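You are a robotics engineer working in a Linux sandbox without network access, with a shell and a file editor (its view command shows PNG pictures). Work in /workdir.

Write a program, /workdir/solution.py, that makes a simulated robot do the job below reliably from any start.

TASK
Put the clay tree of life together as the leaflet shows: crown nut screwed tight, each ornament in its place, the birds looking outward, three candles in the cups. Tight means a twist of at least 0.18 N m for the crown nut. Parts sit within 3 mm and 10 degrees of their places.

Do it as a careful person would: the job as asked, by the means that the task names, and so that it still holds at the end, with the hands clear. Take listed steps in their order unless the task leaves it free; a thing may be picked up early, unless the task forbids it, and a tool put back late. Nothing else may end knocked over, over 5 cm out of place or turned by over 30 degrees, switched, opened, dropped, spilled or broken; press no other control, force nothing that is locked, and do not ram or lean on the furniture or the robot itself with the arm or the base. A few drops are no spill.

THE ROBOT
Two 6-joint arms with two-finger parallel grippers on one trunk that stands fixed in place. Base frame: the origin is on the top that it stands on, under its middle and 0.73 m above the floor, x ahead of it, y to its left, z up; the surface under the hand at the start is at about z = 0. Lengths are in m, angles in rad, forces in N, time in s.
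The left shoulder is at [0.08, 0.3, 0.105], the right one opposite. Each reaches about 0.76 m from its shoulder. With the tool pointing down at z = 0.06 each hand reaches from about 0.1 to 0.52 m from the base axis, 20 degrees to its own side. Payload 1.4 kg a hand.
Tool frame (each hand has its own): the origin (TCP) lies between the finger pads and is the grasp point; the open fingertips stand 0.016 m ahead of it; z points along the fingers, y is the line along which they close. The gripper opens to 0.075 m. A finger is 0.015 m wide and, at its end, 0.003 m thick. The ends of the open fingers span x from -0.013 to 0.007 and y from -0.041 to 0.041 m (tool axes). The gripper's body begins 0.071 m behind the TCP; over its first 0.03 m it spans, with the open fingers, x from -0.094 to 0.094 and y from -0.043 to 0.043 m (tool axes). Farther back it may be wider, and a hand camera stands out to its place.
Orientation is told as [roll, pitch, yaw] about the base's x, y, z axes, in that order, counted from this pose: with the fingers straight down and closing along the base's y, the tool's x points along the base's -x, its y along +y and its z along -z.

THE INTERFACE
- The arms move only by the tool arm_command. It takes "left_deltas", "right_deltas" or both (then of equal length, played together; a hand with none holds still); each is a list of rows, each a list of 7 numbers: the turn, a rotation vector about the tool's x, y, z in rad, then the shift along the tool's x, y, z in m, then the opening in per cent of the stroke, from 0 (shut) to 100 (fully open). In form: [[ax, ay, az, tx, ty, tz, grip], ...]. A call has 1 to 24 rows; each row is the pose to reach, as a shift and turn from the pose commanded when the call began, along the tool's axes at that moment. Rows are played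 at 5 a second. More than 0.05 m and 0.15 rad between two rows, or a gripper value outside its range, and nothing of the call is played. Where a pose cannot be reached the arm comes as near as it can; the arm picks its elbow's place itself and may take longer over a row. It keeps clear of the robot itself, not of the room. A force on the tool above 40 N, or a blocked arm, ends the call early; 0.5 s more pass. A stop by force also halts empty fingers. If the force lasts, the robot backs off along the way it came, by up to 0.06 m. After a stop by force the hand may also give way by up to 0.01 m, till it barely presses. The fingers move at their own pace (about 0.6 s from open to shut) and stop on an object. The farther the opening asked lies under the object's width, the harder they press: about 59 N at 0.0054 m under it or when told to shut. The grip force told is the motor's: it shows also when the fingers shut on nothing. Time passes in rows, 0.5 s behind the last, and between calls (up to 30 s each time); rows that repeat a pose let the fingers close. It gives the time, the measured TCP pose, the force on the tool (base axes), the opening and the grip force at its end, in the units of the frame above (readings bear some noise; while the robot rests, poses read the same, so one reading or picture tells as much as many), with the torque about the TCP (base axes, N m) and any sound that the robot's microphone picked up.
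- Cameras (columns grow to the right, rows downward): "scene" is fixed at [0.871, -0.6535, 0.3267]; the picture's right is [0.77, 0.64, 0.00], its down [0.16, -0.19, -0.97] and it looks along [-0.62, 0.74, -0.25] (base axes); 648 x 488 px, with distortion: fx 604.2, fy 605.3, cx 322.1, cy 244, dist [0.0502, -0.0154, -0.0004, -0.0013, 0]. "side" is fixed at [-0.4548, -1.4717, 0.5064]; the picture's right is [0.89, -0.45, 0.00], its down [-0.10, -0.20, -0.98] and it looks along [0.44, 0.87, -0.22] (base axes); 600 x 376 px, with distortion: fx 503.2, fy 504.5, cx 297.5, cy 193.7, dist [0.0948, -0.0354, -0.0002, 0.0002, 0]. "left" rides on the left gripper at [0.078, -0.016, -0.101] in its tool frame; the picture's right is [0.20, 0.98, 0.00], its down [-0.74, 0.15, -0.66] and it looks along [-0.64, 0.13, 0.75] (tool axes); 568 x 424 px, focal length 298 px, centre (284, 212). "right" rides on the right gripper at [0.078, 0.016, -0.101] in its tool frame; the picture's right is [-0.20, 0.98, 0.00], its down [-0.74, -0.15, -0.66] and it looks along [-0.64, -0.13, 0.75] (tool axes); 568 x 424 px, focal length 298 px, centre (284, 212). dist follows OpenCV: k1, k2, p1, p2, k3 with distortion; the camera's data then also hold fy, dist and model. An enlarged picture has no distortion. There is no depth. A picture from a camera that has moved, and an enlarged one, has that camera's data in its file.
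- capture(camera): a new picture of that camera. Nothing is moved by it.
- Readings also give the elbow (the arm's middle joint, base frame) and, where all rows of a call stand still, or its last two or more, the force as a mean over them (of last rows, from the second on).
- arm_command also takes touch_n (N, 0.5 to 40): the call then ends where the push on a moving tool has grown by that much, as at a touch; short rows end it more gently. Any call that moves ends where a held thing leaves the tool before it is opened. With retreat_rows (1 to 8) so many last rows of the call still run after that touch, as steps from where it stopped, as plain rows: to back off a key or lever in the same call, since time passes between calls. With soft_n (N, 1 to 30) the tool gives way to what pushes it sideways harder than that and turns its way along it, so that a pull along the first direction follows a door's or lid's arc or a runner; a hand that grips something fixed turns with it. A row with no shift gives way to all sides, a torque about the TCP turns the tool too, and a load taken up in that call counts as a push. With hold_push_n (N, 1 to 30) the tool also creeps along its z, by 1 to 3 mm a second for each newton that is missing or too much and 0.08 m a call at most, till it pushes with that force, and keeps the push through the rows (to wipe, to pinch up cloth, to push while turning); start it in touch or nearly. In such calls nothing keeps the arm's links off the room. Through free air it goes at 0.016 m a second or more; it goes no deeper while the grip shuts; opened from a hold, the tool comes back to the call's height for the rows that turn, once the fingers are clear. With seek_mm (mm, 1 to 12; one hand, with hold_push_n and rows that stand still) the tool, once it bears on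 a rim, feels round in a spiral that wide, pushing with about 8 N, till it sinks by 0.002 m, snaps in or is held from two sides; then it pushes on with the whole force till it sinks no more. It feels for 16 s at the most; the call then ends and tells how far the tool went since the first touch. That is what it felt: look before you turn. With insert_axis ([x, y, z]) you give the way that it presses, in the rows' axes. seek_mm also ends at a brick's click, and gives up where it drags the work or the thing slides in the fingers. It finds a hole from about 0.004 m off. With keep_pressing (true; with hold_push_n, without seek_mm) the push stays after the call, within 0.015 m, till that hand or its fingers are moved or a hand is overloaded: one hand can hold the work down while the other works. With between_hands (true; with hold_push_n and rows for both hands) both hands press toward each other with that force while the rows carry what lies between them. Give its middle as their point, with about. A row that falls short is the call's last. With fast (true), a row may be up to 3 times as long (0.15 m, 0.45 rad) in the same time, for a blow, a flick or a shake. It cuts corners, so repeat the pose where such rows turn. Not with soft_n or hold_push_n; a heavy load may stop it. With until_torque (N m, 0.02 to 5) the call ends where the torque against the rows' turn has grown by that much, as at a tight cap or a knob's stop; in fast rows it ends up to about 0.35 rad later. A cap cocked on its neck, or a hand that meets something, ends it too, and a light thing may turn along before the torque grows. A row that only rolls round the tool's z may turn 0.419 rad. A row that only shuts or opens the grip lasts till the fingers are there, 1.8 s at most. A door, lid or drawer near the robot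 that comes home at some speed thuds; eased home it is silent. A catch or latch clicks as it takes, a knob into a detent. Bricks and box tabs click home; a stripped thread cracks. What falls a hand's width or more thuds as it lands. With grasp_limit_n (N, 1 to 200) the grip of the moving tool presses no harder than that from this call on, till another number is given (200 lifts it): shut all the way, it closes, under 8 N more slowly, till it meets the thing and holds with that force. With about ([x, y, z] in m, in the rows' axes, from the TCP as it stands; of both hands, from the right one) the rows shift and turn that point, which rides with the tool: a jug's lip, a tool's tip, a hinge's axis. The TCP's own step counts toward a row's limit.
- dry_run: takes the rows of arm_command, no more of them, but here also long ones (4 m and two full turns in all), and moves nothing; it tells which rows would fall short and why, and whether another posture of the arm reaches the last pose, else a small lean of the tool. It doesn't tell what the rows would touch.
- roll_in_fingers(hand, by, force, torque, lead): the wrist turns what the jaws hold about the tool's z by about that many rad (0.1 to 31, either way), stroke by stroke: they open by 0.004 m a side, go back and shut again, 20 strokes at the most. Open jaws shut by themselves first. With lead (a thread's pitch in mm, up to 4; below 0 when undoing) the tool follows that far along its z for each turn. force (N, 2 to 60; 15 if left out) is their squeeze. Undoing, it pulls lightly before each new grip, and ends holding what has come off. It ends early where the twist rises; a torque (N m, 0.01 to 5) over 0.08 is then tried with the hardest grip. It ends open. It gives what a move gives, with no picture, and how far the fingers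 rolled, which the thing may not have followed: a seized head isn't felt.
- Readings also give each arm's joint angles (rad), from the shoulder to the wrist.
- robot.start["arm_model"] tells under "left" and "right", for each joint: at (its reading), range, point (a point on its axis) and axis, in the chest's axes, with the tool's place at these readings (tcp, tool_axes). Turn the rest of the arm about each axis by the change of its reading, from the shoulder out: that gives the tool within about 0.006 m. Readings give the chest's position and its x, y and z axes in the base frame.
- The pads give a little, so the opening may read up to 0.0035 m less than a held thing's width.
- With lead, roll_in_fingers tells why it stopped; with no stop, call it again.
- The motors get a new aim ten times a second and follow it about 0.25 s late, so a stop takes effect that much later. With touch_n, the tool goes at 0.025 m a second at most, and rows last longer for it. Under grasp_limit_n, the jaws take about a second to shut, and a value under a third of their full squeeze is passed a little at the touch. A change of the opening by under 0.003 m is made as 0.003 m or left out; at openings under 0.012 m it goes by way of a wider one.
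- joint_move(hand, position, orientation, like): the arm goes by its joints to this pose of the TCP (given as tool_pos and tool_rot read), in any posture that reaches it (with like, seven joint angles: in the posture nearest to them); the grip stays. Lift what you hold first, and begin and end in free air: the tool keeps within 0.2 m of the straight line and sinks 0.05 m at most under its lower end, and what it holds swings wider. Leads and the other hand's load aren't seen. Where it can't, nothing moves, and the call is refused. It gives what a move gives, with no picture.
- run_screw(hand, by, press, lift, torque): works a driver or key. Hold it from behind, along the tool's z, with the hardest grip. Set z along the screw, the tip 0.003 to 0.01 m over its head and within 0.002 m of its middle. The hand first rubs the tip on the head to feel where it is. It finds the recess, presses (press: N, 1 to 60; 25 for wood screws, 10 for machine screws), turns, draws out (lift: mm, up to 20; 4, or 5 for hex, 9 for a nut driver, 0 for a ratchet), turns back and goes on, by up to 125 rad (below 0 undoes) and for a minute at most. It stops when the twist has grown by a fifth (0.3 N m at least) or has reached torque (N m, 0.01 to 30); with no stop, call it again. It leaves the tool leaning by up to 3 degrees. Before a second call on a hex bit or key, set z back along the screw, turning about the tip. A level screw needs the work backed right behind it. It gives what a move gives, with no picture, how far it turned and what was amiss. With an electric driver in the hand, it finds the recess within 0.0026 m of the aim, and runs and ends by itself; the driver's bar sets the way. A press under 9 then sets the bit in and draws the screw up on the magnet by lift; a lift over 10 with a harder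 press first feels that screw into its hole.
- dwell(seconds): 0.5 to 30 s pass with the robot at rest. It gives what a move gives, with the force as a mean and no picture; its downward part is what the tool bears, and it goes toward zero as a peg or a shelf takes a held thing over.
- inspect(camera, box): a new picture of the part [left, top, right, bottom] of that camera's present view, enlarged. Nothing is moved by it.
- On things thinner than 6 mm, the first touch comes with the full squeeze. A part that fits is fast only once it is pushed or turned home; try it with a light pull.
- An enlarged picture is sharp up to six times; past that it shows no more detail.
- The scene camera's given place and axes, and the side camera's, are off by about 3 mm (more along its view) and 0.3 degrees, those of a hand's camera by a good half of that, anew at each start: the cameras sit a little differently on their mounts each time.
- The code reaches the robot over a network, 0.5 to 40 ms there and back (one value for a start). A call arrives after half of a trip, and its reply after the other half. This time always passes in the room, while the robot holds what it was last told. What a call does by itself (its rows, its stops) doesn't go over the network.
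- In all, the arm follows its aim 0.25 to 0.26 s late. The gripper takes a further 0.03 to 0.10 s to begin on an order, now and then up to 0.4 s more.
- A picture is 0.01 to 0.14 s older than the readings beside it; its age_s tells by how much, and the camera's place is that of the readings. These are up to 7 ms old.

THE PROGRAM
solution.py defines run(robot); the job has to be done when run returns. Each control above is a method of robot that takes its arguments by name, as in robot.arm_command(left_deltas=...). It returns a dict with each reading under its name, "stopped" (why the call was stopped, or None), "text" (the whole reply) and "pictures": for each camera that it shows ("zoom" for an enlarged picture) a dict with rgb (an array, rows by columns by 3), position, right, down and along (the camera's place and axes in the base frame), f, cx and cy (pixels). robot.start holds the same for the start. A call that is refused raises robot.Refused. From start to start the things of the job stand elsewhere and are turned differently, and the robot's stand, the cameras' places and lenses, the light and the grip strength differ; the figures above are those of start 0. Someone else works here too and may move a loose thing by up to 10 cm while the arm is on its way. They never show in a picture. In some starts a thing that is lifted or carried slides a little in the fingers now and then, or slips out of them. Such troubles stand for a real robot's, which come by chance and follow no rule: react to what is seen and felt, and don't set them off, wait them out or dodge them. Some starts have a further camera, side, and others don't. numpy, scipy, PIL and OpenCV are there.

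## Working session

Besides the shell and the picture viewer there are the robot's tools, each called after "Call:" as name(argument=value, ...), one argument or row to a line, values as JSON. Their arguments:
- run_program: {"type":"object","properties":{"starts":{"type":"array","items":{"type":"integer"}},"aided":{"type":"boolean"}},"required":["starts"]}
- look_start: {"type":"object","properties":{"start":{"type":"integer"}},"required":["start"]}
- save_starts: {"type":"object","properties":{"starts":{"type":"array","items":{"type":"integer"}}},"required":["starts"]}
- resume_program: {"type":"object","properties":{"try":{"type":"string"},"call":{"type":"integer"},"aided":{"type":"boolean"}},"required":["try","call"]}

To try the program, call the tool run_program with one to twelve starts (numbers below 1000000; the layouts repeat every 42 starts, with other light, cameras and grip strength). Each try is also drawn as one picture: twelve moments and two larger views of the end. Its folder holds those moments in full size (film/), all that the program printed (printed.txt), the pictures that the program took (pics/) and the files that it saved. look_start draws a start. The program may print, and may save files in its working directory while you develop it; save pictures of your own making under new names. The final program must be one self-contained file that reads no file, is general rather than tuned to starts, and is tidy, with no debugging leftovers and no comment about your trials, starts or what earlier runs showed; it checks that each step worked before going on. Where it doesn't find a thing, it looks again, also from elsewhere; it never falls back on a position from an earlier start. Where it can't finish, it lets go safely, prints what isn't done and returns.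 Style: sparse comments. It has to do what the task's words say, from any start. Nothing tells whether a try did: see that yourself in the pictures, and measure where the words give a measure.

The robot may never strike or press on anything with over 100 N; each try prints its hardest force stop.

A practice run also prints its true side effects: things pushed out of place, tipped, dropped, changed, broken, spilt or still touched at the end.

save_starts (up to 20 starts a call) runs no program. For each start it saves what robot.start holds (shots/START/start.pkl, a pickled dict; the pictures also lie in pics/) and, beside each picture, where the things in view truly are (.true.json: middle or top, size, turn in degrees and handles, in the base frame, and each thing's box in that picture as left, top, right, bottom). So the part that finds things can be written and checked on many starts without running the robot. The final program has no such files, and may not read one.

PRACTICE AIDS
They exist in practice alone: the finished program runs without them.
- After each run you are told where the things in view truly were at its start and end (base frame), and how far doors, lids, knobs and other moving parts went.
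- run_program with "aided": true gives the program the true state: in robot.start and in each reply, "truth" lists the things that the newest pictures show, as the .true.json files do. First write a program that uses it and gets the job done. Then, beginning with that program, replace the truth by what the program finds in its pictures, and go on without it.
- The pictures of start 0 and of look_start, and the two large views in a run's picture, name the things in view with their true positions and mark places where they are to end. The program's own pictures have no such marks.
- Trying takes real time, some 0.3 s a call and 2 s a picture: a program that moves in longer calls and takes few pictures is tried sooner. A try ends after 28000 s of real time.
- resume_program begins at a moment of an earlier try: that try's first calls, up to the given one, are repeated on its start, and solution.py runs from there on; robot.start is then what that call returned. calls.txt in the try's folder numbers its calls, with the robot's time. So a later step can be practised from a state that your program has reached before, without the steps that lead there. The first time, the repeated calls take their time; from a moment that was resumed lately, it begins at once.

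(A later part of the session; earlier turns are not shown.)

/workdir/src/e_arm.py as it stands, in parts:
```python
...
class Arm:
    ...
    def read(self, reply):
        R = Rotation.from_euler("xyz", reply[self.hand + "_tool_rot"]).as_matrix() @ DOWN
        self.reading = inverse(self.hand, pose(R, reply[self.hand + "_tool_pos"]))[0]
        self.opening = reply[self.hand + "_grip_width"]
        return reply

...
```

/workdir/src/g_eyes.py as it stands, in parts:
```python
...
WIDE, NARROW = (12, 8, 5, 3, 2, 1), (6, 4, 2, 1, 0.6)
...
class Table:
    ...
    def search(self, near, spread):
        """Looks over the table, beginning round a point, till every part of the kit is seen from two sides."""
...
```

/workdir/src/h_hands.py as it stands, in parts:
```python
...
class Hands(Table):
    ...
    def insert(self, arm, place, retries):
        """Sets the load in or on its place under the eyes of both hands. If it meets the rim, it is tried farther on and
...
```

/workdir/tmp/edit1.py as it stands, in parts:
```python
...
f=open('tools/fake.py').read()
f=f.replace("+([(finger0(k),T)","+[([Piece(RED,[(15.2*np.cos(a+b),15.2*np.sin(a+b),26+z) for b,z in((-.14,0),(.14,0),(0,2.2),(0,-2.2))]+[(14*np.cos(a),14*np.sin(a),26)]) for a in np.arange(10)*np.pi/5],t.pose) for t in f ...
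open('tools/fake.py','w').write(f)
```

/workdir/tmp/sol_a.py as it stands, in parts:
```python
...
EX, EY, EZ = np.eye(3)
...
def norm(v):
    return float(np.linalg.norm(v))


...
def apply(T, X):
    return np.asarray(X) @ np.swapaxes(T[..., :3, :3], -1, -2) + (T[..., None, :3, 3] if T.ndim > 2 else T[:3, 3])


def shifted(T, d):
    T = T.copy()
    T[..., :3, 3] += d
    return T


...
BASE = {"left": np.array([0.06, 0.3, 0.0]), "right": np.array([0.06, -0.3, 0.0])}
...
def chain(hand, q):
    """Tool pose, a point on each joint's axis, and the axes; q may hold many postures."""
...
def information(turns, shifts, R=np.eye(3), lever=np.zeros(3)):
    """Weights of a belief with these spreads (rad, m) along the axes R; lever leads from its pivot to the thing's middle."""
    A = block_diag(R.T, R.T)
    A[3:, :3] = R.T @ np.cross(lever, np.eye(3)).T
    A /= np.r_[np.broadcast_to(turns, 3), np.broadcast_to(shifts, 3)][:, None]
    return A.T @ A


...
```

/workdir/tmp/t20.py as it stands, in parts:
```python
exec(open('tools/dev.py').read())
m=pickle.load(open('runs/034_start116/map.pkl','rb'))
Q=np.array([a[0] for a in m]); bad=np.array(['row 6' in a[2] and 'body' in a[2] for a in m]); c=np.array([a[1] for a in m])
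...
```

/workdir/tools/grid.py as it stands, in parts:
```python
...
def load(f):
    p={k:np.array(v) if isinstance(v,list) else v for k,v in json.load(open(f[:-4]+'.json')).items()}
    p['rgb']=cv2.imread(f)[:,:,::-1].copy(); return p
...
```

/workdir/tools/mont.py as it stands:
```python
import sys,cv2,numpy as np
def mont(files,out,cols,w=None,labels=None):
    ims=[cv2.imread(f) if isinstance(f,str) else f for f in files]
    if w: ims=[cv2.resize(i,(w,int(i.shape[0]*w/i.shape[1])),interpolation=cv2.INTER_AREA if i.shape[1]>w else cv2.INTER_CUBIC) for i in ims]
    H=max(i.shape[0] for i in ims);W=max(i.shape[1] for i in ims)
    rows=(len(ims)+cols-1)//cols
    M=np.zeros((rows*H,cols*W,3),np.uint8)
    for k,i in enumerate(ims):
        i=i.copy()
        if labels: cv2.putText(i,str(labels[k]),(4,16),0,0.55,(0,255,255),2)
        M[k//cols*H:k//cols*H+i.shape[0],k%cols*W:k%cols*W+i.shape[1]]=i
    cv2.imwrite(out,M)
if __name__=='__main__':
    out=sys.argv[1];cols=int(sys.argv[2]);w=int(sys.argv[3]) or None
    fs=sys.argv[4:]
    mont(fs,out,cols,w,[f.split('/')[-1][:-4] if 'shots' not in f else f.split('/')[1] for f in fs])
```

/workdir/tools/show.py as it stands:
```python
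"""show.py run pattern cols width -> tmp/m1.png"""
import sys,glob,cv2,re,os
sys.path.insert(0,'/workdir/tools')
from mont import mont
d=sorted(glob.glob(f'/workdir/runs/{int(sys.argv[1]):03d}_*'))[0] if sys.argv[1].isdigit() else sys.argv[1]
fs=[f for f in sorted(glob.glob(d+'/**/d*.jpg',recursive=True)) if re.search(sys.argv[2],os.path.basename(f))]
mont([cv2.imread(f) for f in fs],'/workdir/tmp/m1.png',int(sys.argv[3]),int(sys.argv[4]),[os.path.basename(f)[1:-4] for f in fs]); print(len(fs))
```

```bash
cd /workdir && ls runs/036_start62 | grep -v "^d[0-9]\|^state" ; for s in 62 158; do echo == $s; grep -n "carry\|!!" runs/036_start$s/log.txt | grep -B1 "!!" | cut -c1-215 | grep -v "^--"; done
```

```text
calls.txt
film
film.png
log.txt
pics
printed.txt
solution.py
== 62
225:  carry cactus [114.5 391.6  27.1] tilt 0 left cost 4.31 w 24.5 in part 20 on table 20 -> back right cactus [291.3 -39.   21.6] [call 258 t 382 real 444]
228:   !! REACH 266 left hand out of reach, approached as far as the arm can: row 2 (row 2: the arm would meet the robot's body; short by 0.012 m and 0.017 rad)
230:  !! TROUBLE Trouble the arm was stopped ['carry', 'take', '__enter__', 'hand_at', 'follow_up'] [call 267 t 398 real 455]
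237:  carry cactus [115.9 392.7  27.1] tilt 0 left cost 5.04 w 24.5 in part 20 on table 20 -> back right cactus [291.3 -39.   21.6] [call 278 t 413 real 472]
240:   !! REACH 286 left hand out of reach, approached as far as the arm can: row 2 (row 2: the arm would meet the robot's body; short by 0.004 m and 0.0 rad)
242:  !! TROUBLE Trouble the arm was stopped ['carry', 'take', '__enter__', 'hand_at', 'follow_up'] [call 287 t 428 real 481]
249:  carry cactus [114.8 392.8  27.1] tilt 0 left cost 5.84 w 24.5 in part 0 on table 0 -> back right cactus [291.3 -39.   21.6] [call 298 t 442 real 495]
251:   !! REACH 303 left hand out of reach, approached as far as the arm can: row 2 (row 2: the arm would meet the robot's body; short by 0.012 m and 0.0 rad)
253:  !! TROUBLE Trouble the arm was stopped ['carry', 'take', '__enter__', 'hand_at', 'follow_up'] [call 304 t 453 real 503]
305:  carry long bough [492.9 365.9  31.4] tilt 0 left cost 2.78 w 7.0 in part 20 on table 20 -> long bough [250.4  -2.9  50.5] [call 364 t 536 real 603]
307:  !! TROUBLE Trouble the long bough is not where it was ['carry', 'take', '__enter__', 'hand_at', 'locate'] [call 367 t 544 real 608]
== 158
89:  carry foot [ 284.9 -129.8   74.5] tilt 0 right cost 0.59 w 9.000000000000002 in part 20 on table 20 -> foot [288. -96.  -0.] [call 128 t 194 real 239]
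101:   !! REACH 146 right hand out of reach, approached as far as the arm can: row 1 (row 1: the arm can't take that pose from this posture; short by 0.0 m and 0.052 rad)
139:  carry pomegranate [165.6 278.   22. ] tilt 0 right cost 6.52 w 28.0 in part 40 on table 40 -> front right pomegranate [ 267.9 -150.6   21.6] [call 181 t 260 real 315]
142:   !! REACH 190 right hand out of reach, approached as far as the arm can: row 2 (row 2: the arm would meet the other arm; short by 0.009 m and 0.0 rad)
144:  !! TROUBLE Trouble the arm was stopped ['carry', 'take', '__enter__', 'hand_at', 'follow_up'] [call 191 t 278 real 331]
150:  carry pomegranate [163.5 277.1  22. ] tilt 0 left cost 7.64 w 28.0 in part 30 on table 30 -> free spot [285.4 295.1   4.9] [call 201 t 294 real 349]
162:   !! STOP 217 stopped in row 5 (left hand): the force on the tool changed by as much as was asked; the commanded pose now lies on the row's line, as far along as the tool got
168:  carry pomegranate [263.9 274.   16.7] tilt 115 left cost 8.23 w 28.0 in part 105 on table 10 -> free spot [ 360.  -174.4   15.6] [call 225 t 328 real 415]
177:  !! TROUBLE NoWay the pomegranate is not held so that it can be put down there ['fill', 'carry', 'set_down', 'bring'] [call 236 t 369 real 440]
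380:  carry orange flower [ 65.2 165.6  17.7] tilt 0 right cost 1.85 w 29.500000000000004 in part 30 on table 30 -> orange flower [ 330.2 -176.9   69. ] [call 461 t 680 real 858]
383:   !! REACH 468 right hand out of reach, approached as far as the arm can: row 2 (row 2: the arm would meet the robot's body; short by 0.009 m and 0.0 rad)
385:  !! TROUBLE Trouble the arm was stopped ['carry', 'take', '__enter__', 'hand_at', 'follow_up'] [call 469 t 692 real 868]
462:  carry short bough [ 399.3 -415.3   20.8] tilt 0 right cost 3.19 w 14.7 in part 20 on table 20 -> short bough [285.3 -98.9 112.2] [call 552 t 792 real 1003]
464:  !! TROUBLE Trouble the short bough is not where it was ['carry', 'take', '__enter__', 'hand_at', 'locate'] [call 556 t 803 real 1013]
812:  carry teal bird [144.9 -96.7   7.2] tilt 90 right cost 3.55 w 8.6 in part 69 on table 30 -> teal bird [266.4 -45.7 138.7] [call 847 t 1246 real 1924]
813:   !! REACH 848 right hand out of reach, approached as far as the arm can: row 13 (row 13: the arm would meet the robot's body; short by 0.007 m and 0.087 rad)
814:  !! TROUBLE Trouble the arm was stopped ['take', '__enter__', 'hand_at', 'visit', 'travel', 'follow_up'] [call 848 t 1250 real 1927]
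876:  carry yellow bird [426.3 -12.3  14.8] tilt 65 right cost 2.98 w 14.0 in part 75 on table 10 -> yellow bird [ 297.1 -141.4  138.7] [call 918 t 1340 real 2049]
890:    !! SLID 7.4
```

```bash
cd /workdir && for s in 59 53 72; do echo == $s; grep -n "carry\|!!" runs/036_start$s/log.txt | grep -B1 "!!" | cut -c1-190 | grep -v "^--"; done; for s in 83 47 48 61; do grep -c '!!' runs/036_start$s/log.txt; done
```

```text
== 59
352:  carry bead [ 191.4 -259.4   18. ] tilt 0 right cost 1.4 w 34.0 in part 20 on table 20 -> bead [ 308.5 -132.9   76.3] [call 367 t 522 real 623]
354:  !! TROUBLE Trouble the bead is not where it was ['carry', 'take', '__enter__', 'hand_at', 'locate'] [call 370 t 531 real 630]
365:  carry bead [ 190.8 -262.3   18. ] tilt 0 right cost 1.66 w 34.0 in part 20 on table 20 -> bead [ 308.5 -132.9   76.3] [call 388 t 558 real 655]
367:  !! TROUBLE Trouble the bead is not where it was ['carry', 'take', '__enter__', 'hand_at', 'locate'] [call 391 t 565 real 660]
378:  carry bead [ 191.7 -262.    18. ] tilt 0 right cost 1.71 w 34.0 in part 20 on table 20 -> bead [ 308.5 -132.9   76.3] [call 407 t 590 real 685]
380:  !! TROUBLE Trouble the bead is not where it was ['carry', 'take', '__enter__', 'hand_at', 'locate'] [call 410 t 598 real 690]
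391:  carry bead [ 191.2 -262.5   18. ] tilt 0 right cost 2.24 w 34.0 in part 20 on table 20 -> bead [ 308.5 -132.9   76.3] [call 426 t 624 real 717]
393:  !! TROUBLE Trouble the bead is not where it was ['carry', 'take', '__enter__', 'hand_at', 'locate'] [call 429 t 632 real 722]
405:  carry bead [ 192.  -262.7   18. ] tilt 0 right cost 1.94 w 34.0 in part 20 on table 20 -> bead [ 308.5 -132.9   76.3] [call 447 t 657 real 749]
407:  !! TROUBLE Trouble the bead is not where it was ['carry', 'take', '__enter__', 'hand_at', 'locate'] [call 450 t 663 real 754]
418:  carry bead [ 190.4 -262.    18. ] tilt 0 right cost 2.61 w 34.0 in part 20 on table 20 -> bead [ 308.5 -132.9   76.3] [call 466 t 688 real 781]
420:  !! TROUBLE Trouble the bead is not where it was ['carry', 'take', '__enter__', 'hand_at', 'locate'] [call 469 t 695 real 786]
893:  carry yellow bird [158.4  71.3   7.2] tilt 90 right cost 3.84 w 8.6 in part 90 on table 0 -> yellow bird [ 291.6 -175.7  138.7] [call 878 t 1273 real 1841]
936:  !! TROUBLE Trouble the yellow bird is not where it was ['straighten', 'face', '__enter__', 'hand_at', 'locate'] [call 922 t 1335 real 1917]
== 53
221:  carry pomegranate [640.6 148.7  28.2] tilt 180 left cost 24.19 w 28.0 in part 135 on table 45 -> free spot [ 226.1 -211.5   44.1] [call 282 t 366 real 476]
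225:  !! TROUBLE Trouble the pomegranate is not where it was ['carry', 'take', '__enter__', 'hand_at', 'locate'] [call 290 t 393 real 494]
239:  carry pomegranate [641.4 149.1  22. ] tilt 0 left cost 4.01 w 28.0 in part 50 on table 50 -> front right pomegranate [251.8 -74.9  21.6] [call 309 t 414 real 514]
247:  !! TROUBLE Trouble the pomegranate does not show in the fingers ['carry', 'take', 'look_at_load', 'fit_load'] [call 323 t 432 real 530]
== 72
84:  carry orange flower [267.5  23.5  14.8] tilt 59 right cost 6.48 w 29.500000000000004 in part 30 on table 29 -> free spot [ 196.8 -154.9    1.6] [call 111 t 164 real 227]
96:   !! STOP 126 stopped in row 5 (right hand): the force on the tool changed by as much as was asked; the commanded pose now lies on the row's line, as far along as the tool got
289:  carry long bough [486.4 218.8  31.4] tilt 0 left cost 2.2 w 7.0 in part 30 on table 30 -> long bough [286.3 -37.6  50.5] [call 338 t 489 real 568]
291:  !! TROUBLE Trouble the long bough is not where it was ['carry', 'take', '__enter__', 'hand_at', 'locate'] [call 341 t 498 real 576]
397:  carry teal bird [162.  -44.1   7.2] tilt 90 left cost 7.44 w 28.0 in part 90 on table 0 -> free spot [153.  224.1   7.2] [call 440 t 621 real 748]
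401:  !! TROUBLE Trouble the fingers did not close as they should ['move_aside', 'carry', 'take', 'pinch', 'pinch'] [call 451 t 639 real 765]
408:  carry teal bird [161.4 -44.    7.2] tilt 90 right cost 8.24 w 8.0 in part 100 on table 15 -> free spot [ 192.  -373.2    7.2] [call 460 t 653 real 783]
410:  !! TROUBLE Trouble the teal bird has moved ['move_aside', 'carry', 'take', '__enter__', 'hand_at'] [call 462 t 662 real 790]
2
1
0
1
```

```bash
cd /workdir && sed -n 352,364p runs/036_start59/log.txt | cut -c1-160; sed -n 430,437p runs/036_start59/log.txt | cut -c1-160; sed -n 930,940p runs/036_start59/log.txt | cut -c1-160; python tools/show.py runs/036_start59 'locate_bead|locate_yellow' 5 320
```

```text
  carry bead [ 191.4 -259.4   18. ] tilt 0 right cost 1.4 w 34.0 in part 20 on table 20 -> bead [ 308.5 -132.9   76.3] [call 367 t 522 real 623]
       locate bead 1 0.29 deg [-0.9 -0.9  0. ] mm [ 1.1 -2.8 -2.8] d173 c370
  !! TROUBLE Trouble the bead is not where it was ['carry', 'take', '__enter__', 'hand_at', 'locate'] [call 370 t 531 real 630]
RECOVER bead [call 370 t 531 real 630]
    find_foot [call 374 t 537 real 634]
      disc 0.65 [ 304. -128.    0.]
      disc 0.66 [ 304. -128.    0.]
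       spot_foot foot 1 0.77 deg [-0.1  0.1 -0. ] mm [ 0.3  0.2 -0.3] d174 c379
    search [call 379 t 542 real 641]
      175 rec1 bead 0.96 [ 190.8 -262.8   18.2] tilt 0 low 0.2
      176 rec2 bead 0.97 [ 190.8 -262.3   19.4] tilt 0 low 1.3
   searched: missing [] unsure [] [call 388 t 558 real 654]
FILL bead [call 388 t 558 real 654]
  carry bead [ 191.8 -263.4   18. ] tilt 0 right cost 2.6 w 34.0 in part 20 on table 20 -> bead [ 308.5 -132.9   76.3] [call 482 t 714 real 806]
       locate bead 1 0.66 deg [-0.  -0.1  0. ] mm [1.1 0.5 0.8] d198 c485
       locate bead 2 0.67 deg [0.1 0.1 0. ] mm [-0.4  0.4  0.1] d199 c487
       locate bead 2 0.62 deg [-0.2 -0.2 -0. ] mm [-0.3 -0.4  0.3] d200 c489
    pinch 34.0 -> 33.5 24.9
    bear 25.0 off [ 1.5 -0.   0.5] tilt 0.4 F [-0.1, -1.2, -1.5] w 33.5
       fit_load bead 1 0.61 deg [1.9 4.7 0. ] mm [ 2.9 -3.4 -5.3] d201 c492
       fit_load bead 1 0.58 deg [0.3 0.5 0. ] mm [-0.9 -0.7 -1. ] d202 c492
       anchored short bough 1 0.64 deg [-0.1  0.  -0.4] mm [-0.1 -0.4 -0.2]  c916
       sits yellow bird 1 0.63 deg [-1.   0.6  0.7] mm [-0.8 -0.4  0.3] d421 c916
STRAIGHTEN yellow bird [call 916 t 1323 real 1906]
    stroke left w 14.0 tilt 75 by 30
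       locate yellow bird 1 0.43 deg [-0.3 -0.5  1.1] mm [3.9 0.2 1.9] d422 c919
       locate yellow bird 2 0.23 deg [-0.5 -0.5  0.1] mm [ 5.1 -2.3  1.9] d423 c922
  !! TROUBLE Trouble the yellow bird is not where it was ['straighten', 'face', '__enter__', 'hand_at', 'locate'] [call 922 t 1335 real 1917]
RECOVER yellow bird [call 924 t 1338 real 1919]
    find_foot [call 928 t 1345 real 1923]
      disc 0.61 [ 320. -128.    0.]
      disc 0.62 [ 304. -128.    0.]
26
```

View /workdir/tmp/m1.png

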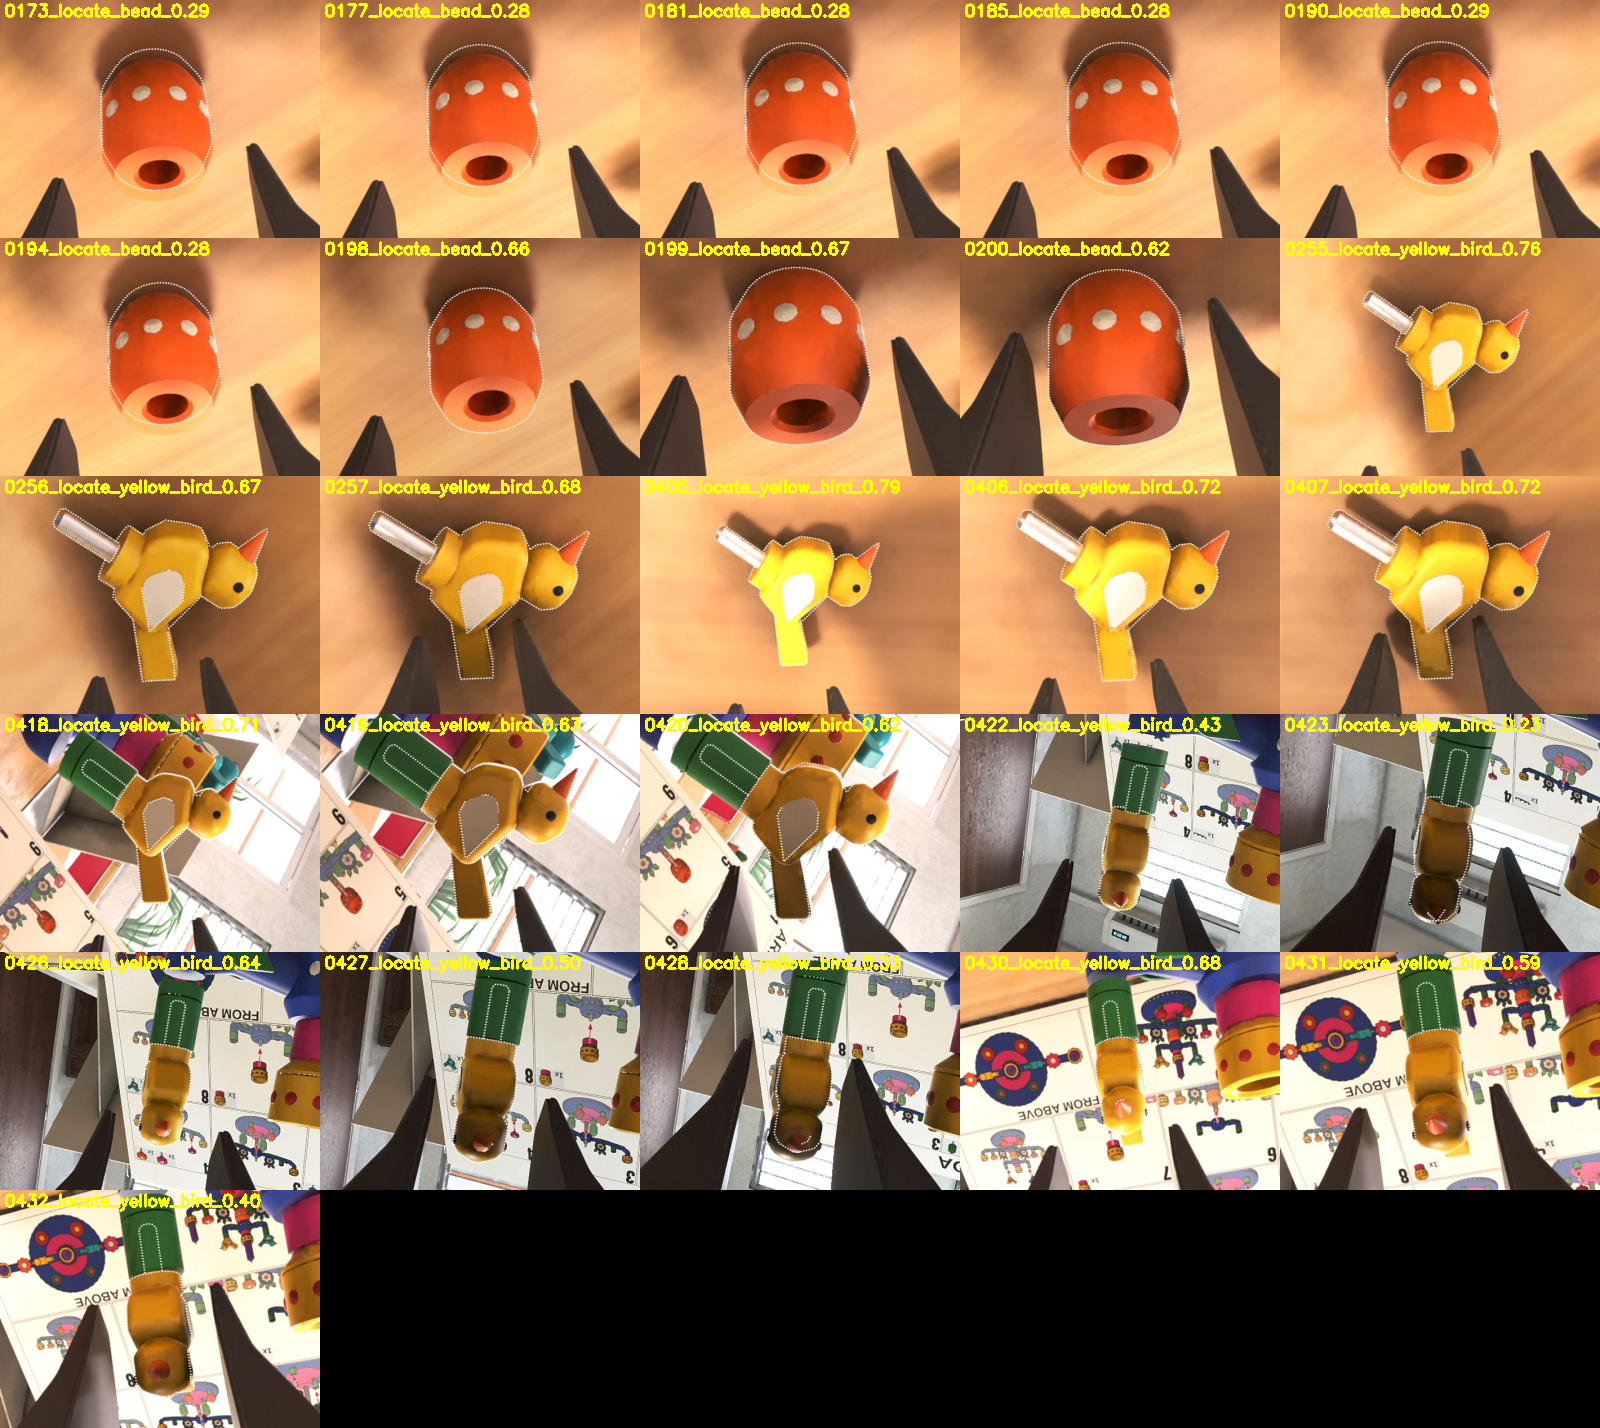

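```bash
cd /workdir && grep -n "pomegranate" runs/036_start53/log.txt | sed -n 1,12p | cut -c1-150; sed -n 221,262p runs/036_start53/log.txt | cut -c1-150 | grep -v disc; python - <<'E'
import cv2,glob,numpy as np,re
fs=[f for f in sorted(glob.glob('runs/036_start53/d*pomegranate*.jpg'))]
fs=[f for f in fs if 'rec' in f and 'rec1' not in f][:3]+[f for f in fs if 'locate' in f][3:9]+[f for f in fs if 'fit_load' in f and float(f[-8:-4])<0.4][:3]
ims=[cv2.putText(cv2.resize(cv2.imread(f),(360,270)),f.split('/')[-1][:-4],(2,14),0,.5,(0,255,255),1) for f in fs]
ims+=[0*ims[0]]*(-len(ims)%4)
cv2.imwrite('tmp/m1.png',np.vstack([np.hstack(ims[k:k+4]) for k in range(0,len(ims),4)]))
E
```

```text
49:      21 rec1 pomegranate 0.92 [453.9 -45.9  21.4] tilt 0 low -0.7
60:      32 rec1 pomegranate 0.77 [646.3 144.6  22.4] tilt 179 low 0.2
67:      39 rec2 pomegranate 0.91 [454.8 -47.2  20.5] tilt 0 low -1.6
94:      66 rec2 pomegranate 0.68 [640.4 148.7  28.5] tilt 179 low 6.4
95:      67 rec2 pomegranate 0.75 [640.6 148.7  28.2] tilt 180 low 6.1
96:      68 rec2 pomegranate 0.48 [640.2 148.8  28.5] tilt 179 low 6.4
163:FILL front left pomegranate [call 224 t 294 real 369]
164:  carry pomegranate [454.8 -47.2  22. ] tilt 0 left cost 1.24 w 28.0 in part 40 on table 40 -> front left pomegranate [270.6  -5.3  21.6] [call 22
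165:       locate pomegranate 1 0.84 deg [ 0.3  0.5 -0. ] mm [-2.1  1.8 -0.6] d122 c227
166:       locate pomegranate 2 0.71 deg [ 0.3  0.3 -0. ] mm [1.4 0.8 0.1] d123 c230
167:       locate pomegranate 2 0.61 deg [0.5 1.1 0. ] mm [ 1.1 -0.2 -0.2] d124 c232
170:       fit_load pomegranate 1 0.41 deg [-2.8 -0.9  0.1] mm [-1.6  1.4  1.3] d125 c237
  carry pomegranate [640.6 148.7  28.2] tilt 180 left cost 24.19 w 28.0 in part 135 on table 45 -> free spot [ 226.1 -211.5   44.1] [call 282 t 366 re
       locate pomegranate 1 0.36 deg [ 1.4  0.  -0. ] mm [-0.   0.1  1.3] d149 c285
       locate pomegranate 2 0.31 deg [-0.2 -0.5 -0. ] mm [-0.9 -0.2 -0.3] d150 c288
       locate pomegranate 2 0.27 deg [0.1 0.5 0. ] mm [ 3.4 -1.2  0.2] d151 c290
  !! TROUBLE Trouble the pomegranate is not where it was ['carry', 'take', '__enter__', 'hand_at', 'locate'] [call 290 t 393 real 494]
RECOVER front right pomegranate [call 292 t 396 real 495]
    find_foot [call 296 t 402 real 498]
       spot_foot foot 1 0.74 deg [-0.  -0.1  0.2] mm [-0.1 -0.   0.1] d152 c301
    search [call 301 t 407 real 504]
      153 rec1 pomegranate 0.58 [644.4 147.7  13.6] tilt 76 low -0.1
      154 rec1 pomegranate 0.73 [644.6 147.6  13.7] tilt 79 low -0.1
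      155 rec1 pomegranate 0.14 [631.5 149.4  21.9] tilt 1 low -0.1
      156 rec1 pomegranate 0.10 [323.3 466.8  22. ] tilt 0 low 0.0
      157 rec2 pomegranate 0.88 [641.4 149.1  19.6] tilt 1 low -2.4
   searched: missing [] unsure [] [call 309 t 414 real 513]
FILL front right pomegranate [call 309 t 414 real 513]
  carry pomegranate [641.4 149.1  22. ] tilt 0 left cost 4.01 w 28.0 in part 50 on table 50 -> front right pomegranate [251.8 -74.9  21.6] [call 309 t
       locate pomegranate 1 0.63 deg [ 0.1 -0.3 -0. ] mm [-2.4  1.1 -1.9] d158 c312
       locate pomegranate 2 0.52 deg [-0.2  0.2 -0. ] mm [-0.1  2.4 -0. ] d159 c315
       locate pomegranate 2 0.4 deg [-0.   1.3 -0. ] mm [ 1.7  0.4 -1.3] d160 c318
    pinch 28.0 -> 26.6 23.5
    bear 25.0 off [-1.1  0.6 -4.3] tilt 0.5 F [0.2, -0.6, -0.7] w 26.6
       fit_load pomegranate 1 0.25 deg [ 1.1  1.1 -0. ] mm [-1.9  0.4  1.4] d161 c323
       fit_load pomegranate 1 0.12 deg [-0.5 -0.1  0. ] mm [-0.5 -0.5  0.9] d162 c323
  !! TROUBLE Trouble the pomegranate does not show in the fingers ['carry', 'take', 'look_at_load', 'fit_load'] [call 323 t 432 real 530]
RECOVER front right pomegranate [call 323 t 432 real 530]
    find_foot [call 327 t 438 real 537]
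       spot_foot foot 1 0.78 deg [ 0.  -0.   0.1] mm [-0. -0.  0.] d163 c332
    lay_aside [call 332 t 444 real 546]
    set_down [call 332 t 444 real 547]
       fit_load pomegranate 1 0.44 deg [ 1.8 -2.1 -0.3] mm [ 0.4 -0.1  3.7] d164 c334
       fit_load pomegranate 1 0.42 deg [ 0.1 -0.2  0.1] mm [1.2 0.7 1.3] d165 c334
    bear 7.0 off [1.6 0.1 0.4] tilt 0.2 F [-1.0, 0.4, 0.8] w 26.6
    search [call 338 t 454 real 559]
      166 rec1 pomegranate 0.82 [192.4  65.2  14.4] tilt 96 low -0.5
      167 rec2 pomegranate 0.84 [192.5  64.4  15.9] tilt 97 low 0.8
      168 rec2 pomegranate 0.28 [219.2  98.7 -37.4] tilt 99 low -52.7
   searched: missing [] unsure [] [call 345 t 463 real 571]
```

View /workdir/tmp/m1.png

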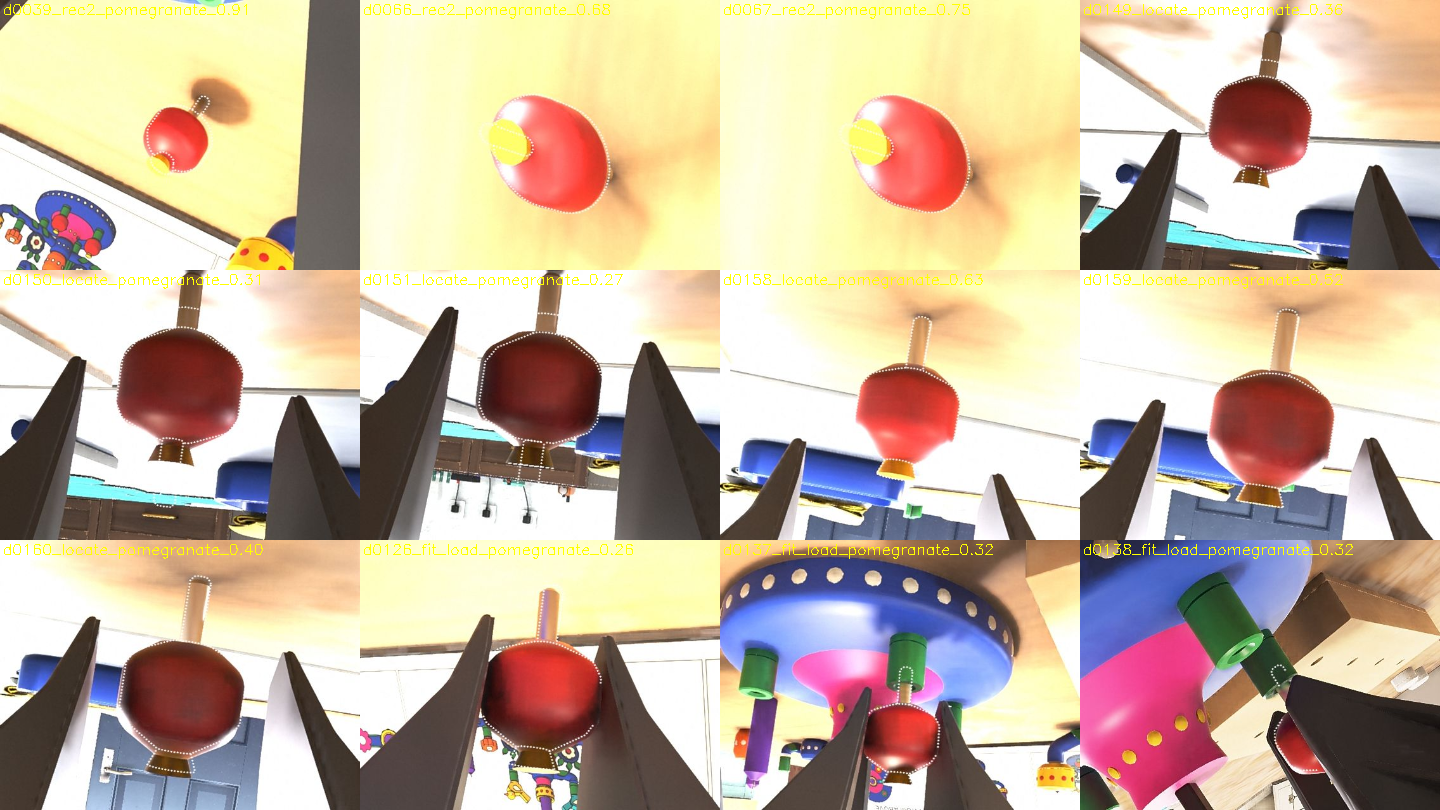

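```bash
cd /workdir && cat > tmp/t21.py <<'E'
exec(open('tools/dev.py').read())
import re
from scipy.optimize import differential_evolution, minimize
m=pickle.load(open('runs/034_start116/map.pkl','rb'))
print(Counter(re.sub(r'[\d.]+','#',a[2])[:150] for a in m).most_common(6))
Q=np.array([a[0] for a in m]); bad=np.array([bool(re.search(r'row 6[^)\n]*body',a[2])) for a in m]); c=np.array([a[1] for a in m])
other=np.array(['every row' not in a[2] for a in m])&~bad
print(bad.sum(),other.sum()); Q,bad,c=Q[~other],bad[~other],c[~other]
T,P,A=chain('left',Q)
def dist(x):
    pts=np.linspace(x[0:3],x[3:6],7); X=apply(T,pts)-BASE['left']-[x[6],0,0]
    return np.hypot(np.hypot(X[...,0],X[...,1]),np.maximum(X[...,2]-x[7],0)).min(1)-x[8]
def loss(x): return np.log1p(np.exp(np.clip(np.where(bad,1,-1)*dist(x)/0.002,-30,6))).sum()
r=differential_evolution(loss,[(-.08,.08),(-.02,.02),(-.03,.03),(-.08,.08),(-.02,.02),(-.2,-.02),(-.03,.03),(0,.2),(.05,.2)],seed=0,maxiter=150,tol=1e-4)
d=dist(r.x); print(r.x.round(3),r.fun,'missed',(bad&(d>0)).sum(),'false',(~bad&(d<0)).sum())
for k in np.flatnonzero(bad&(d>0.004))[:14]: print(Q[k].round(2),round(d[k],3),round(c[k],3),(T[k,:3,3]).round(3),m[np.flatnonzero(~other)[k]][2][-60:])
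E
python tmp/t21.py
```

```text
[('every row is in reach', 634), ("left hand would fall short: row # (row #: the arm would meet the robot's body; short by # m and # rad; no clear posture reaches the last pose from her", 210), ('left hand would fall short: row # (row #: joint # at its end (# is at the shoulder); short by # m and # rad; another posture of the arm reaches the la', 20), ("left hand would fall short: row # (row #: the arm would meet the robot's body; short by # m and # rad; another posture of the arm reaches the last pos", 13), ("left hand would fall short: row #, # (row #: the arm would meet the robot's body; short by # m and # rad; no clear posture reaches the last pose from ", 9), ("left hand would fall short: row #, # (row #: the arm would meet the robot's body; short by # m and # rad; another posture of the arm reaches the last ", 5)]
223 43
[-0.03 -0.   -0.03 -0.06  0.   -0.16 -0.03  0.04  0.16] 426.44178930143744 missed 62 false 41
[-0.23 -0.75  2.42  1.27  0.06 -0.72] 0.005 0.003 [0.17 0.31 0.09] l turned by [-0.157, 0.209, -0.035] rad about the base axes)
[-1.94 -0.16  2.39  0.94  0.06 -0.93] 0.024 -0.003 [0.04 0.12 0.03]  turned by [-0.122, -0.227, -0.017] rad about the base axes)
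[-2.27 -0.19  2.    1.4   0.19 -0.34] 0.055 0.026 [-0.01  0.14  0.13] 0.489 rad; another posture of the arm reaches the last pose)
[-1.4  -0.07  2.24  1.28 -0.64 -1.85] 0.035 0.006 [0.03 0.11 0.05] 4.695 rad; another posture of the arm reaches the last pose)
[ 0.94 -0.2   2.33  1.25  0.05  0.38] 0.005 0.013 [0.13 0.39 0.06] ol turned by [0.052, 0.244, -0.052] rad about the base axes)
[ 0.11 -0.53  2.39  1.41 -0.43  1.62] 0.021 0.009 [0.19 0.2  0.12] l turned by [-0.052, 0.227, -0.105] rad about the base axes)
[ 0.11 -0.31  2.33  1.14  0.   -0.08] 0.036 0.002 [0.2  0.32 0.07] tool turned by [-0.192, 0.175, 0.0] rad about the base axes)
[ 0.08 -0.72  2.78  0.55  0.52 -0.5 ] 0.044 -0.004 [0.21 0.41 0.04] ol turned by [-0.244, 0.087, -0.07] rad about the base axes)
[ 0.37 -0.41  2.31  1.26 -0.01 -0.09] 0.022 0.008 [0.17 0.34 0.08] tool turned by [-0.244, -0.07, 0.0] rad about the base axes)
[ 0.24 -0.62  2.5   0.8  -0.21 -0.49] 0.072 -0.005 [0.25 0.33 0.07] ol turned by [-0.227, 0.07, -0.122] rad about the base axes)
[-1.53 -0.03  2.2   1.36  0.2   1.55] 0.019 0.006 [0.06 0.14 0.05] ool turned by [0.175, 0.157, 0.105] rad about the base axes)
[-1.98 -0.36  2.21  1.11 -0.19 -1.31] 0.059 0.013 [-0.01  0.1   0.1 ] 4.625 rad; another posture of the arm reaches the last pose)
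[ 1.52  0.12  2.16  1.38 -0.3  -1.39] 0.018 0.028 [0.07 0.45 0.04] ool turned by [0.07, -0.436, 0.279] rad about the base axes)
[-1.3  -0.17  2.51  1.06 -0.77 -2.  ] 0.005 0.008 [0.02 0.13 0.02] l turned by [0.122, -0.192, -0.122] rad about the base axes)
```

```bash
cd /workdir && cat > tmp/t22.py <<'E'
exec(open('tools/dev.py').read())
import re
from scipy.optimize import differential_evolution
m=pickle.load(open('runs/034_start116/map.pkl','rb'))
Q=np.array([a[0] for a in m]); bad=np.array([bool(re.search(r'row 6[^)\n]*body',a[2])) for a in m]); c=np.array([a[1] for a in m])
keep=~(np.array(['every row' not in a[2] for a in m])&~bad)&(Q[:,0]>-1.35)&(c>0.0005)
Q,bad,c=Q[keep],bad[keep],c[keep]; print(len(Q),bad.sum())
T,P,A=chain('left',Q)
def parts(x):
    X=apply(T,x[:9].reshape(3,3))-BASE['left']
    return np.hypot(np.hypot(X[...,0],X[...,1]),np.maximum(X[...,2]-x[9],0))-x[10:13]
def dist(x): return parts(x).min(1)
def loss(x): return np.log1p(np.exp(np.clip(np.where(bad,1,-1)*dist(x)/0.002,-30,6))).sum()
for seed in (0,1):
    r=differential_evolution(loss,[(-.08,.02),(-.001,.001),(-.08,.02),(.03,.12),(-.03,.01),(-.14,-.06),(-.08,.04),(-.001,.001),(-.2,-.06),(0,.2),(.05,.2),(.03,.2),(.05,.2)],seed=seed,maxiter=300,tol=1e-4)
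    d=dist(r.x); print((r.x*1e3).round(),r.fun,'missed',(bad&(d>0)).sum(),'false',(~bad&(d<0)).sum(),np.bincount(parts(r.x).argmin(1)[bad]))
for k in np.flatnonzero(bad&(d>0.004))[:10]: print(Q[k].round(2),round(d[k],3),round(c[k],3),(T[k,:3,3]).round(3))
E
python tmp/t22.py; grep -n "def arm_mount" -A8 src/b_shapes.py;  grep -n "def pole" -A5 src/b_shapes.py
```

```text
653 124
[ -39.   -1.  -54.   64.  -14.  -72.  -59.    1. -161.   88.  142.   87.  133.] 229.03307807023668 missed 38 false 25 [105  18   1]
[ -40.   -1.  -55.   65.  -14.  -73.  -59.    1. -162.   89.  142.   86.  132.] 229.0878109033527 missed 40 false 25 [105  18   1]
[ 2.28 -0.35  2.72  0.76 -0.78  0.86] 0.023 0.023 [0.09 0.48 0.05]
[-1.2   0.29  2.29  1.35 -0.44  0.18] 0.015 0.007 [0.02 0.19 0.06]
[ 2.01 -0.21  2.38  1.14 -0.19  0.62] 0.026 0.02 [0.06 0.44 0.05]
[ 0.94 -0.2   2.33  1.25  0.05  0.38] 0.018 0.013 [0.13 0.39 0.06]
[ 1.12 -0.35  2.58  0.89  0.34 -0.69] 0.022 0.015 [0.04 0.45 0.03]
[ 1.43  0.05  2.27  1.26  0.33 -0.32] 0.032 0.018 [0.01 0.43 0.06]
[ 1.21 -0.51  2.57  0.99 -0.04  0.87] 0.009 0.02 [0.14 0.41 0.03]
[ 1.52  0.12  2.16  1.38 -0.3  -1.39] 0.044 0.028 [0.07 0.45 0.04]
[-1.3  -0.17  2.51  1.06 -0.77 -2.  ] 0.027 0.008 [0.02 0.13 0.02]
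[1.06 0.29 2.19 1.41 0.03 0.49] 0.022 0.002 [0.12 0.38 0.05]
157:def arm_mount():
158-    plate = [(-100, 0), (100, 0), (100, 22), (45, 70), (-45, 70), (-100, 22)]
159-    return [Piece(DARK, [(x, y, z) for x in (-37, 37) for y, z in plate]), lathe(DARK, [(45, 0), (45, 70), (55, 80), (55, 145)], sides=12)]
160-
161-
162-def pole():
163-    return [lathe(DARK, [(57, 0), (57, 105)], sides=12), lathe(DARK, [(32, 105), (32, 600)], sides=12)]
162:def pole():
163-    return [lathe(DARK, [(57, 0), (57, 105)], sides=12), lathe(DARK, [(32, 105), (32, 600)], sides=12)]
```

```bash
cd /workdir && cat > tmp/t23.py <<'E'
exec(open('tmp/t22.py').read().split('def parts')[0])
def parts(x):
    X=apply(T,np.array([[x[0],0,x[1]],[x[2],-0.016,x[3]]]))-BASE['left']
    box=np.linalg.norm(np.maximum(np.abs(X)-x[7:10],0),axis=-1)-x[10:12]
    return np.hstack([np.hypot(np.hypot(X[...,0],X[...,1]),np.maximum(X[...,2]-x[4],0))-x[5:7],box])
def dist(x): return parts(x).min(1)
def loss(x): return np.log1p(np.exp(np.clip(np.where(bad,1,-1)*dist(x)/0.002,-30,6))).sum()
for seed in (0,1):
    r=differential_evolution(loss,[(-.08,.02),(-.1,.02),(.03,.12),(-.14,-.06),(0,.2),(.05,.2),(.03,.2),(0,.1),(0,.15),(0,.15),(0,.1),(0,.1)],seed=seed,maxiter=400,tol=1e-4)
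    d=dist(r.x); print((r.x*1e3).round(),r.fun,'missed',(bad&(d>0)).sum(),'false',(~bad&(d<0)).sum(),np.bincount(parts(r.x).argmin(1)[bad]))
for k in np.flatnonzero(bad&(d>0.004))[:10]: print(Q[k].round(2),round(d[k],3),round(c[k],3),(T[k,:3,3]).round(3),(apply(T[k],[.084,-.017,-.109])-BASE['left']).round(3))
E
python tmp/t23.py
```

```text
653 124
[-36. -46.  68. -76.  97. 136.  82.  25. 147.  80.  32.   0.] 135.621988941248 missed 25 false 22 [80 14 30]
[-36. -46.  68. -76.  97. 136.  82.  25. 147.  80.  32.   0.] 135.6219883949218 missed 25 false 22 [80 14 30]
[ 0.94 -0.2   2.33  1.25  0.05  0.38] 0.02 0.013 [0.13 0.39 0.06] [0.09 0.02 0.18]
[ 0.96 -0.54  2.46  1.18  0.06 -1.13] 0.006 0.027 [0.09 0.43 0.07] [-0.05  0.12  0.18]
[ 1.21 -0.51  2.57  0.99 -0.04  0.87] 0.005 0.02 [0.14 0.41 0.03] [0.13 0.03 0.14]
[1.06 0.29 2.19 1.41 0.03 0.49] 0.019 0.002 [0.12 0.38 0.05] [0.13 0.07 0.17]
[ 1.03 -0.27  2.4   1.19 -0.04 -1.04] 0.015 0.01 [0.1  0.42 0.05] [-0.04  0.13  0.16]
[ 0.73 -0.38  2.42  1.18  0.42 -0.57] 0.02 0.033 [0.08 0.44 0.08] [-0.02  0.08  0.2 ]
[ 1.01 -0.46  2.48  1.09  0.13 -0.88] 0.008 0.022 [0.08 0.44 0.05] [-0.05  0.1   0.17]
[-0.69  0.02  2.39  1.32  0.32 -1.95] 0.006 0.023 [0.22 0.29 0.04] [ 0.25 -0.03  0.14]
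[ 2.06 -0.64  2.57  1.04 -0.    0.82] 0.006 0.007 [0.03 0.43 0.04] [0.06 0.1  0.14]
```

```bash
cd /workdir && python - <<'E'
import sys; sys.path.insert(0,'tools'); from ed import sub
sub('f','''    rail = (tools @ [-0.04, 0, -0.03, 1])[..., :3] - BASE[arm.hand]
    cost += 120 * np.maximum(0.155 - np.linalg.norm(rail - np.minimum(rail[..., 2:], 0.06) * EZ, axis=-1), 0)
''','''    cost += 150 * np.maximum(0.012 - mount_room(tools), 0)
''')
sub('f','''def stations(arm''','''def mount_room(tools):
    """About how far a gripper and its camera stay out of the room that the robot keeps free round the arms' mounts."""
    X = np.abs(apply(tools, [[-0.036, 0, -0.046], [0.068, 0, -0.076]]) * [1, 1, 1])
    X = np.abs(X - BASE["left"])
    column = np.linalg.norm(np.maximum(X - 0.097 * EZ, 0), axis=-1) - [0.136, 0.082]
    plate = np.linalg.norm(np.maximum(X[..., 0, :] - [0.025, 0.147, 0.08], 0), axis=-1) - 0.032
    return np.minimum(column.min(-1), plate)


def stations(arm''')
sub('f','''    X = np.abs(apply(tools, [[-0.036, 0, -0.046], [0.068, 0, -0.076]]) * [1, 1, 1])
    X = np.abs(X - BASE["left"])
''','''    X = apply(tools, [[-0.036, 0, -0.046], [0.068, 0, -0.076]])
    X = np.abs(X - np.where(X[..., 1:2] > 0, BASE["left"], BASE["right"]))
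''')
sub('h','''        fit, before = self.fit(views, thing, information([0.03, 0.03, 0.1], [0.008, 0.008, 0.0025]), reaches), thing.centre
        if fit.score < 0.3:
''','''        belief, before = information([0.03, 0.03, 0.1], [0.008, 0.008, 0.0025]), thing.centre
        fit = self.fit(views, thing, belief, reaches)
        if fit.score < 0.45:
            starts = [shifted(thing.pose, d) for d in 0.002 * np.vstack([0 * EZ, np.eye(3), -np.eye(3)])]
            fit = max([fit] + [self.fit(views, thing, belief, NARROW[1:], start) for start in starts], key=lambda f: f.score)
        if fit.score < 0.3:
''')
sub('g','''            arm.mishaps.append(arm.q)
''','')
sub('i','''                shaken = place
''','''                shaken = place
                for arm in self.arms:
                    arm.mishaps += [arm.q] * (not isinstance(trouble, NoWay))
''') if 0 else None
E
sed -n '/def hand_at/,/def pinch/p' src/h_hands.py; cat tmp/t11.py
```

```text
    def hand_at(self, arm, thing, grasp, width):
        """Brings the open fingers round a thing and yields the tool's pose; unless they take it, they then back off."""
        planned, fingers = thing.pose, hand_balls(arm.hand, width + SLACK)

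        def goal(back=0.0):
            x = gap(planned @ grasp, thing.kind.like(thing.pose, planned) @ grasp)
            T = nudged(planned @ grasp, np.r_[x[:2].clip(-0.04, 0.04), x[2:]])
            low = (apply(T, fingers[:, :3])[:, 2] - fingers[:, 3]).min()
            return shifted(T, max(0.002 - low, 0) * EZ) @ pose(None, -back * EZ)

        self.park(self.other(arm))
        if not self.visit(arm, arm.solve(goal(BACK))[0], width + SLACK):
            raise NoWay(f"no free way to the {thing.kind.name}")
        views = [self.look(arm, thing.points, 0.015)]
        off = self.locate(views, thing, WIDE)
        q, room = arm.solve(goal())
        if off > 0.012 or room < -0.03 or distances(self.standing(thing), *arm.balls(q[None], width + SLACK))[0] < -0.003:
            raise Trouble(f"the {thing.kind.name} has moved")
        self.follow_up(arm, arm.settle(goal(BACK), 0.003))
        try:
            for back, guard in ((0.02, {}), (0.0, {"touch_n": 20})):
                whole, views[-1].slack = arm.line(goal(back), **guard), 0.0015
                views = [views[-1], self.look(arm, thing.points, 0.008)]
                self.locate(views, thing, NARROW)
                whole = whole and arm.settle(goal(back), 0.0015, tries=2, **guard)
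                self.follow_up(arm, whole or back == 0 and norm(gap(arm.tool, goal())[3:]) < 0.004)
            yield goal()
        finally:
            if not arm.load:
                self.let_go(arm, width + SLACK)
                if thing.host is None:
                    self.move(thing, thing.kind.settled(thing.pose))

    def pinch(self, arm, width, squeeze):
exec(open('tools/dev.py').read()); exec(open('tools/runs.py').read())
import sys,resource,time
job=job_of(sys.argv[1])
task,place=job.next_task(); print(task.__name__,place.name)
def carry(leg): print('carry',leg.thing.kind.name,leg.thing.centre*1e3,leg.arm.hand,round(leg.cost,2),leg.width,leg.end.name,leg.end.pose[:3,3]*1e3,round(angle(leg.end.pose[:3,2],EZ)/DEG))
job.carry=carry
t=time.time()
try: task(place)
except Trouble as e: print('trouble',e)
print(time.time()-t, resource.getrusage(resource.RUSAGE_SELF).ru_maxrss/1e3,'MB')
kind=place.kind
ways,extra=place.ways()
for thing in [t for t in job.things if t.kind is kind and t.host is None]:
    things=job.obstacles(thing); later=things+job.ghosts(place)
    for arm in job.arms:
        put=(job.costs(arm,kind.holds,ways,place.rise*EZ,later)+extra).min(1)
        take=job.costs(arm,kind.holds,thing.pose@kind.copies,0.025*EZ,things).min(1)
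        print(arm.hand)
        for h,p,t in zip(kind.holds,put,take):
            if np.isfinite(p) or np.isfinite(t): print('  tilt',round(angle(h.grasp[:3,2],-EZ)/DEG)*int(np.sign(h.grasp[2,0]+1e-9)),'put',round(p,2),'take',round(t,2))
```

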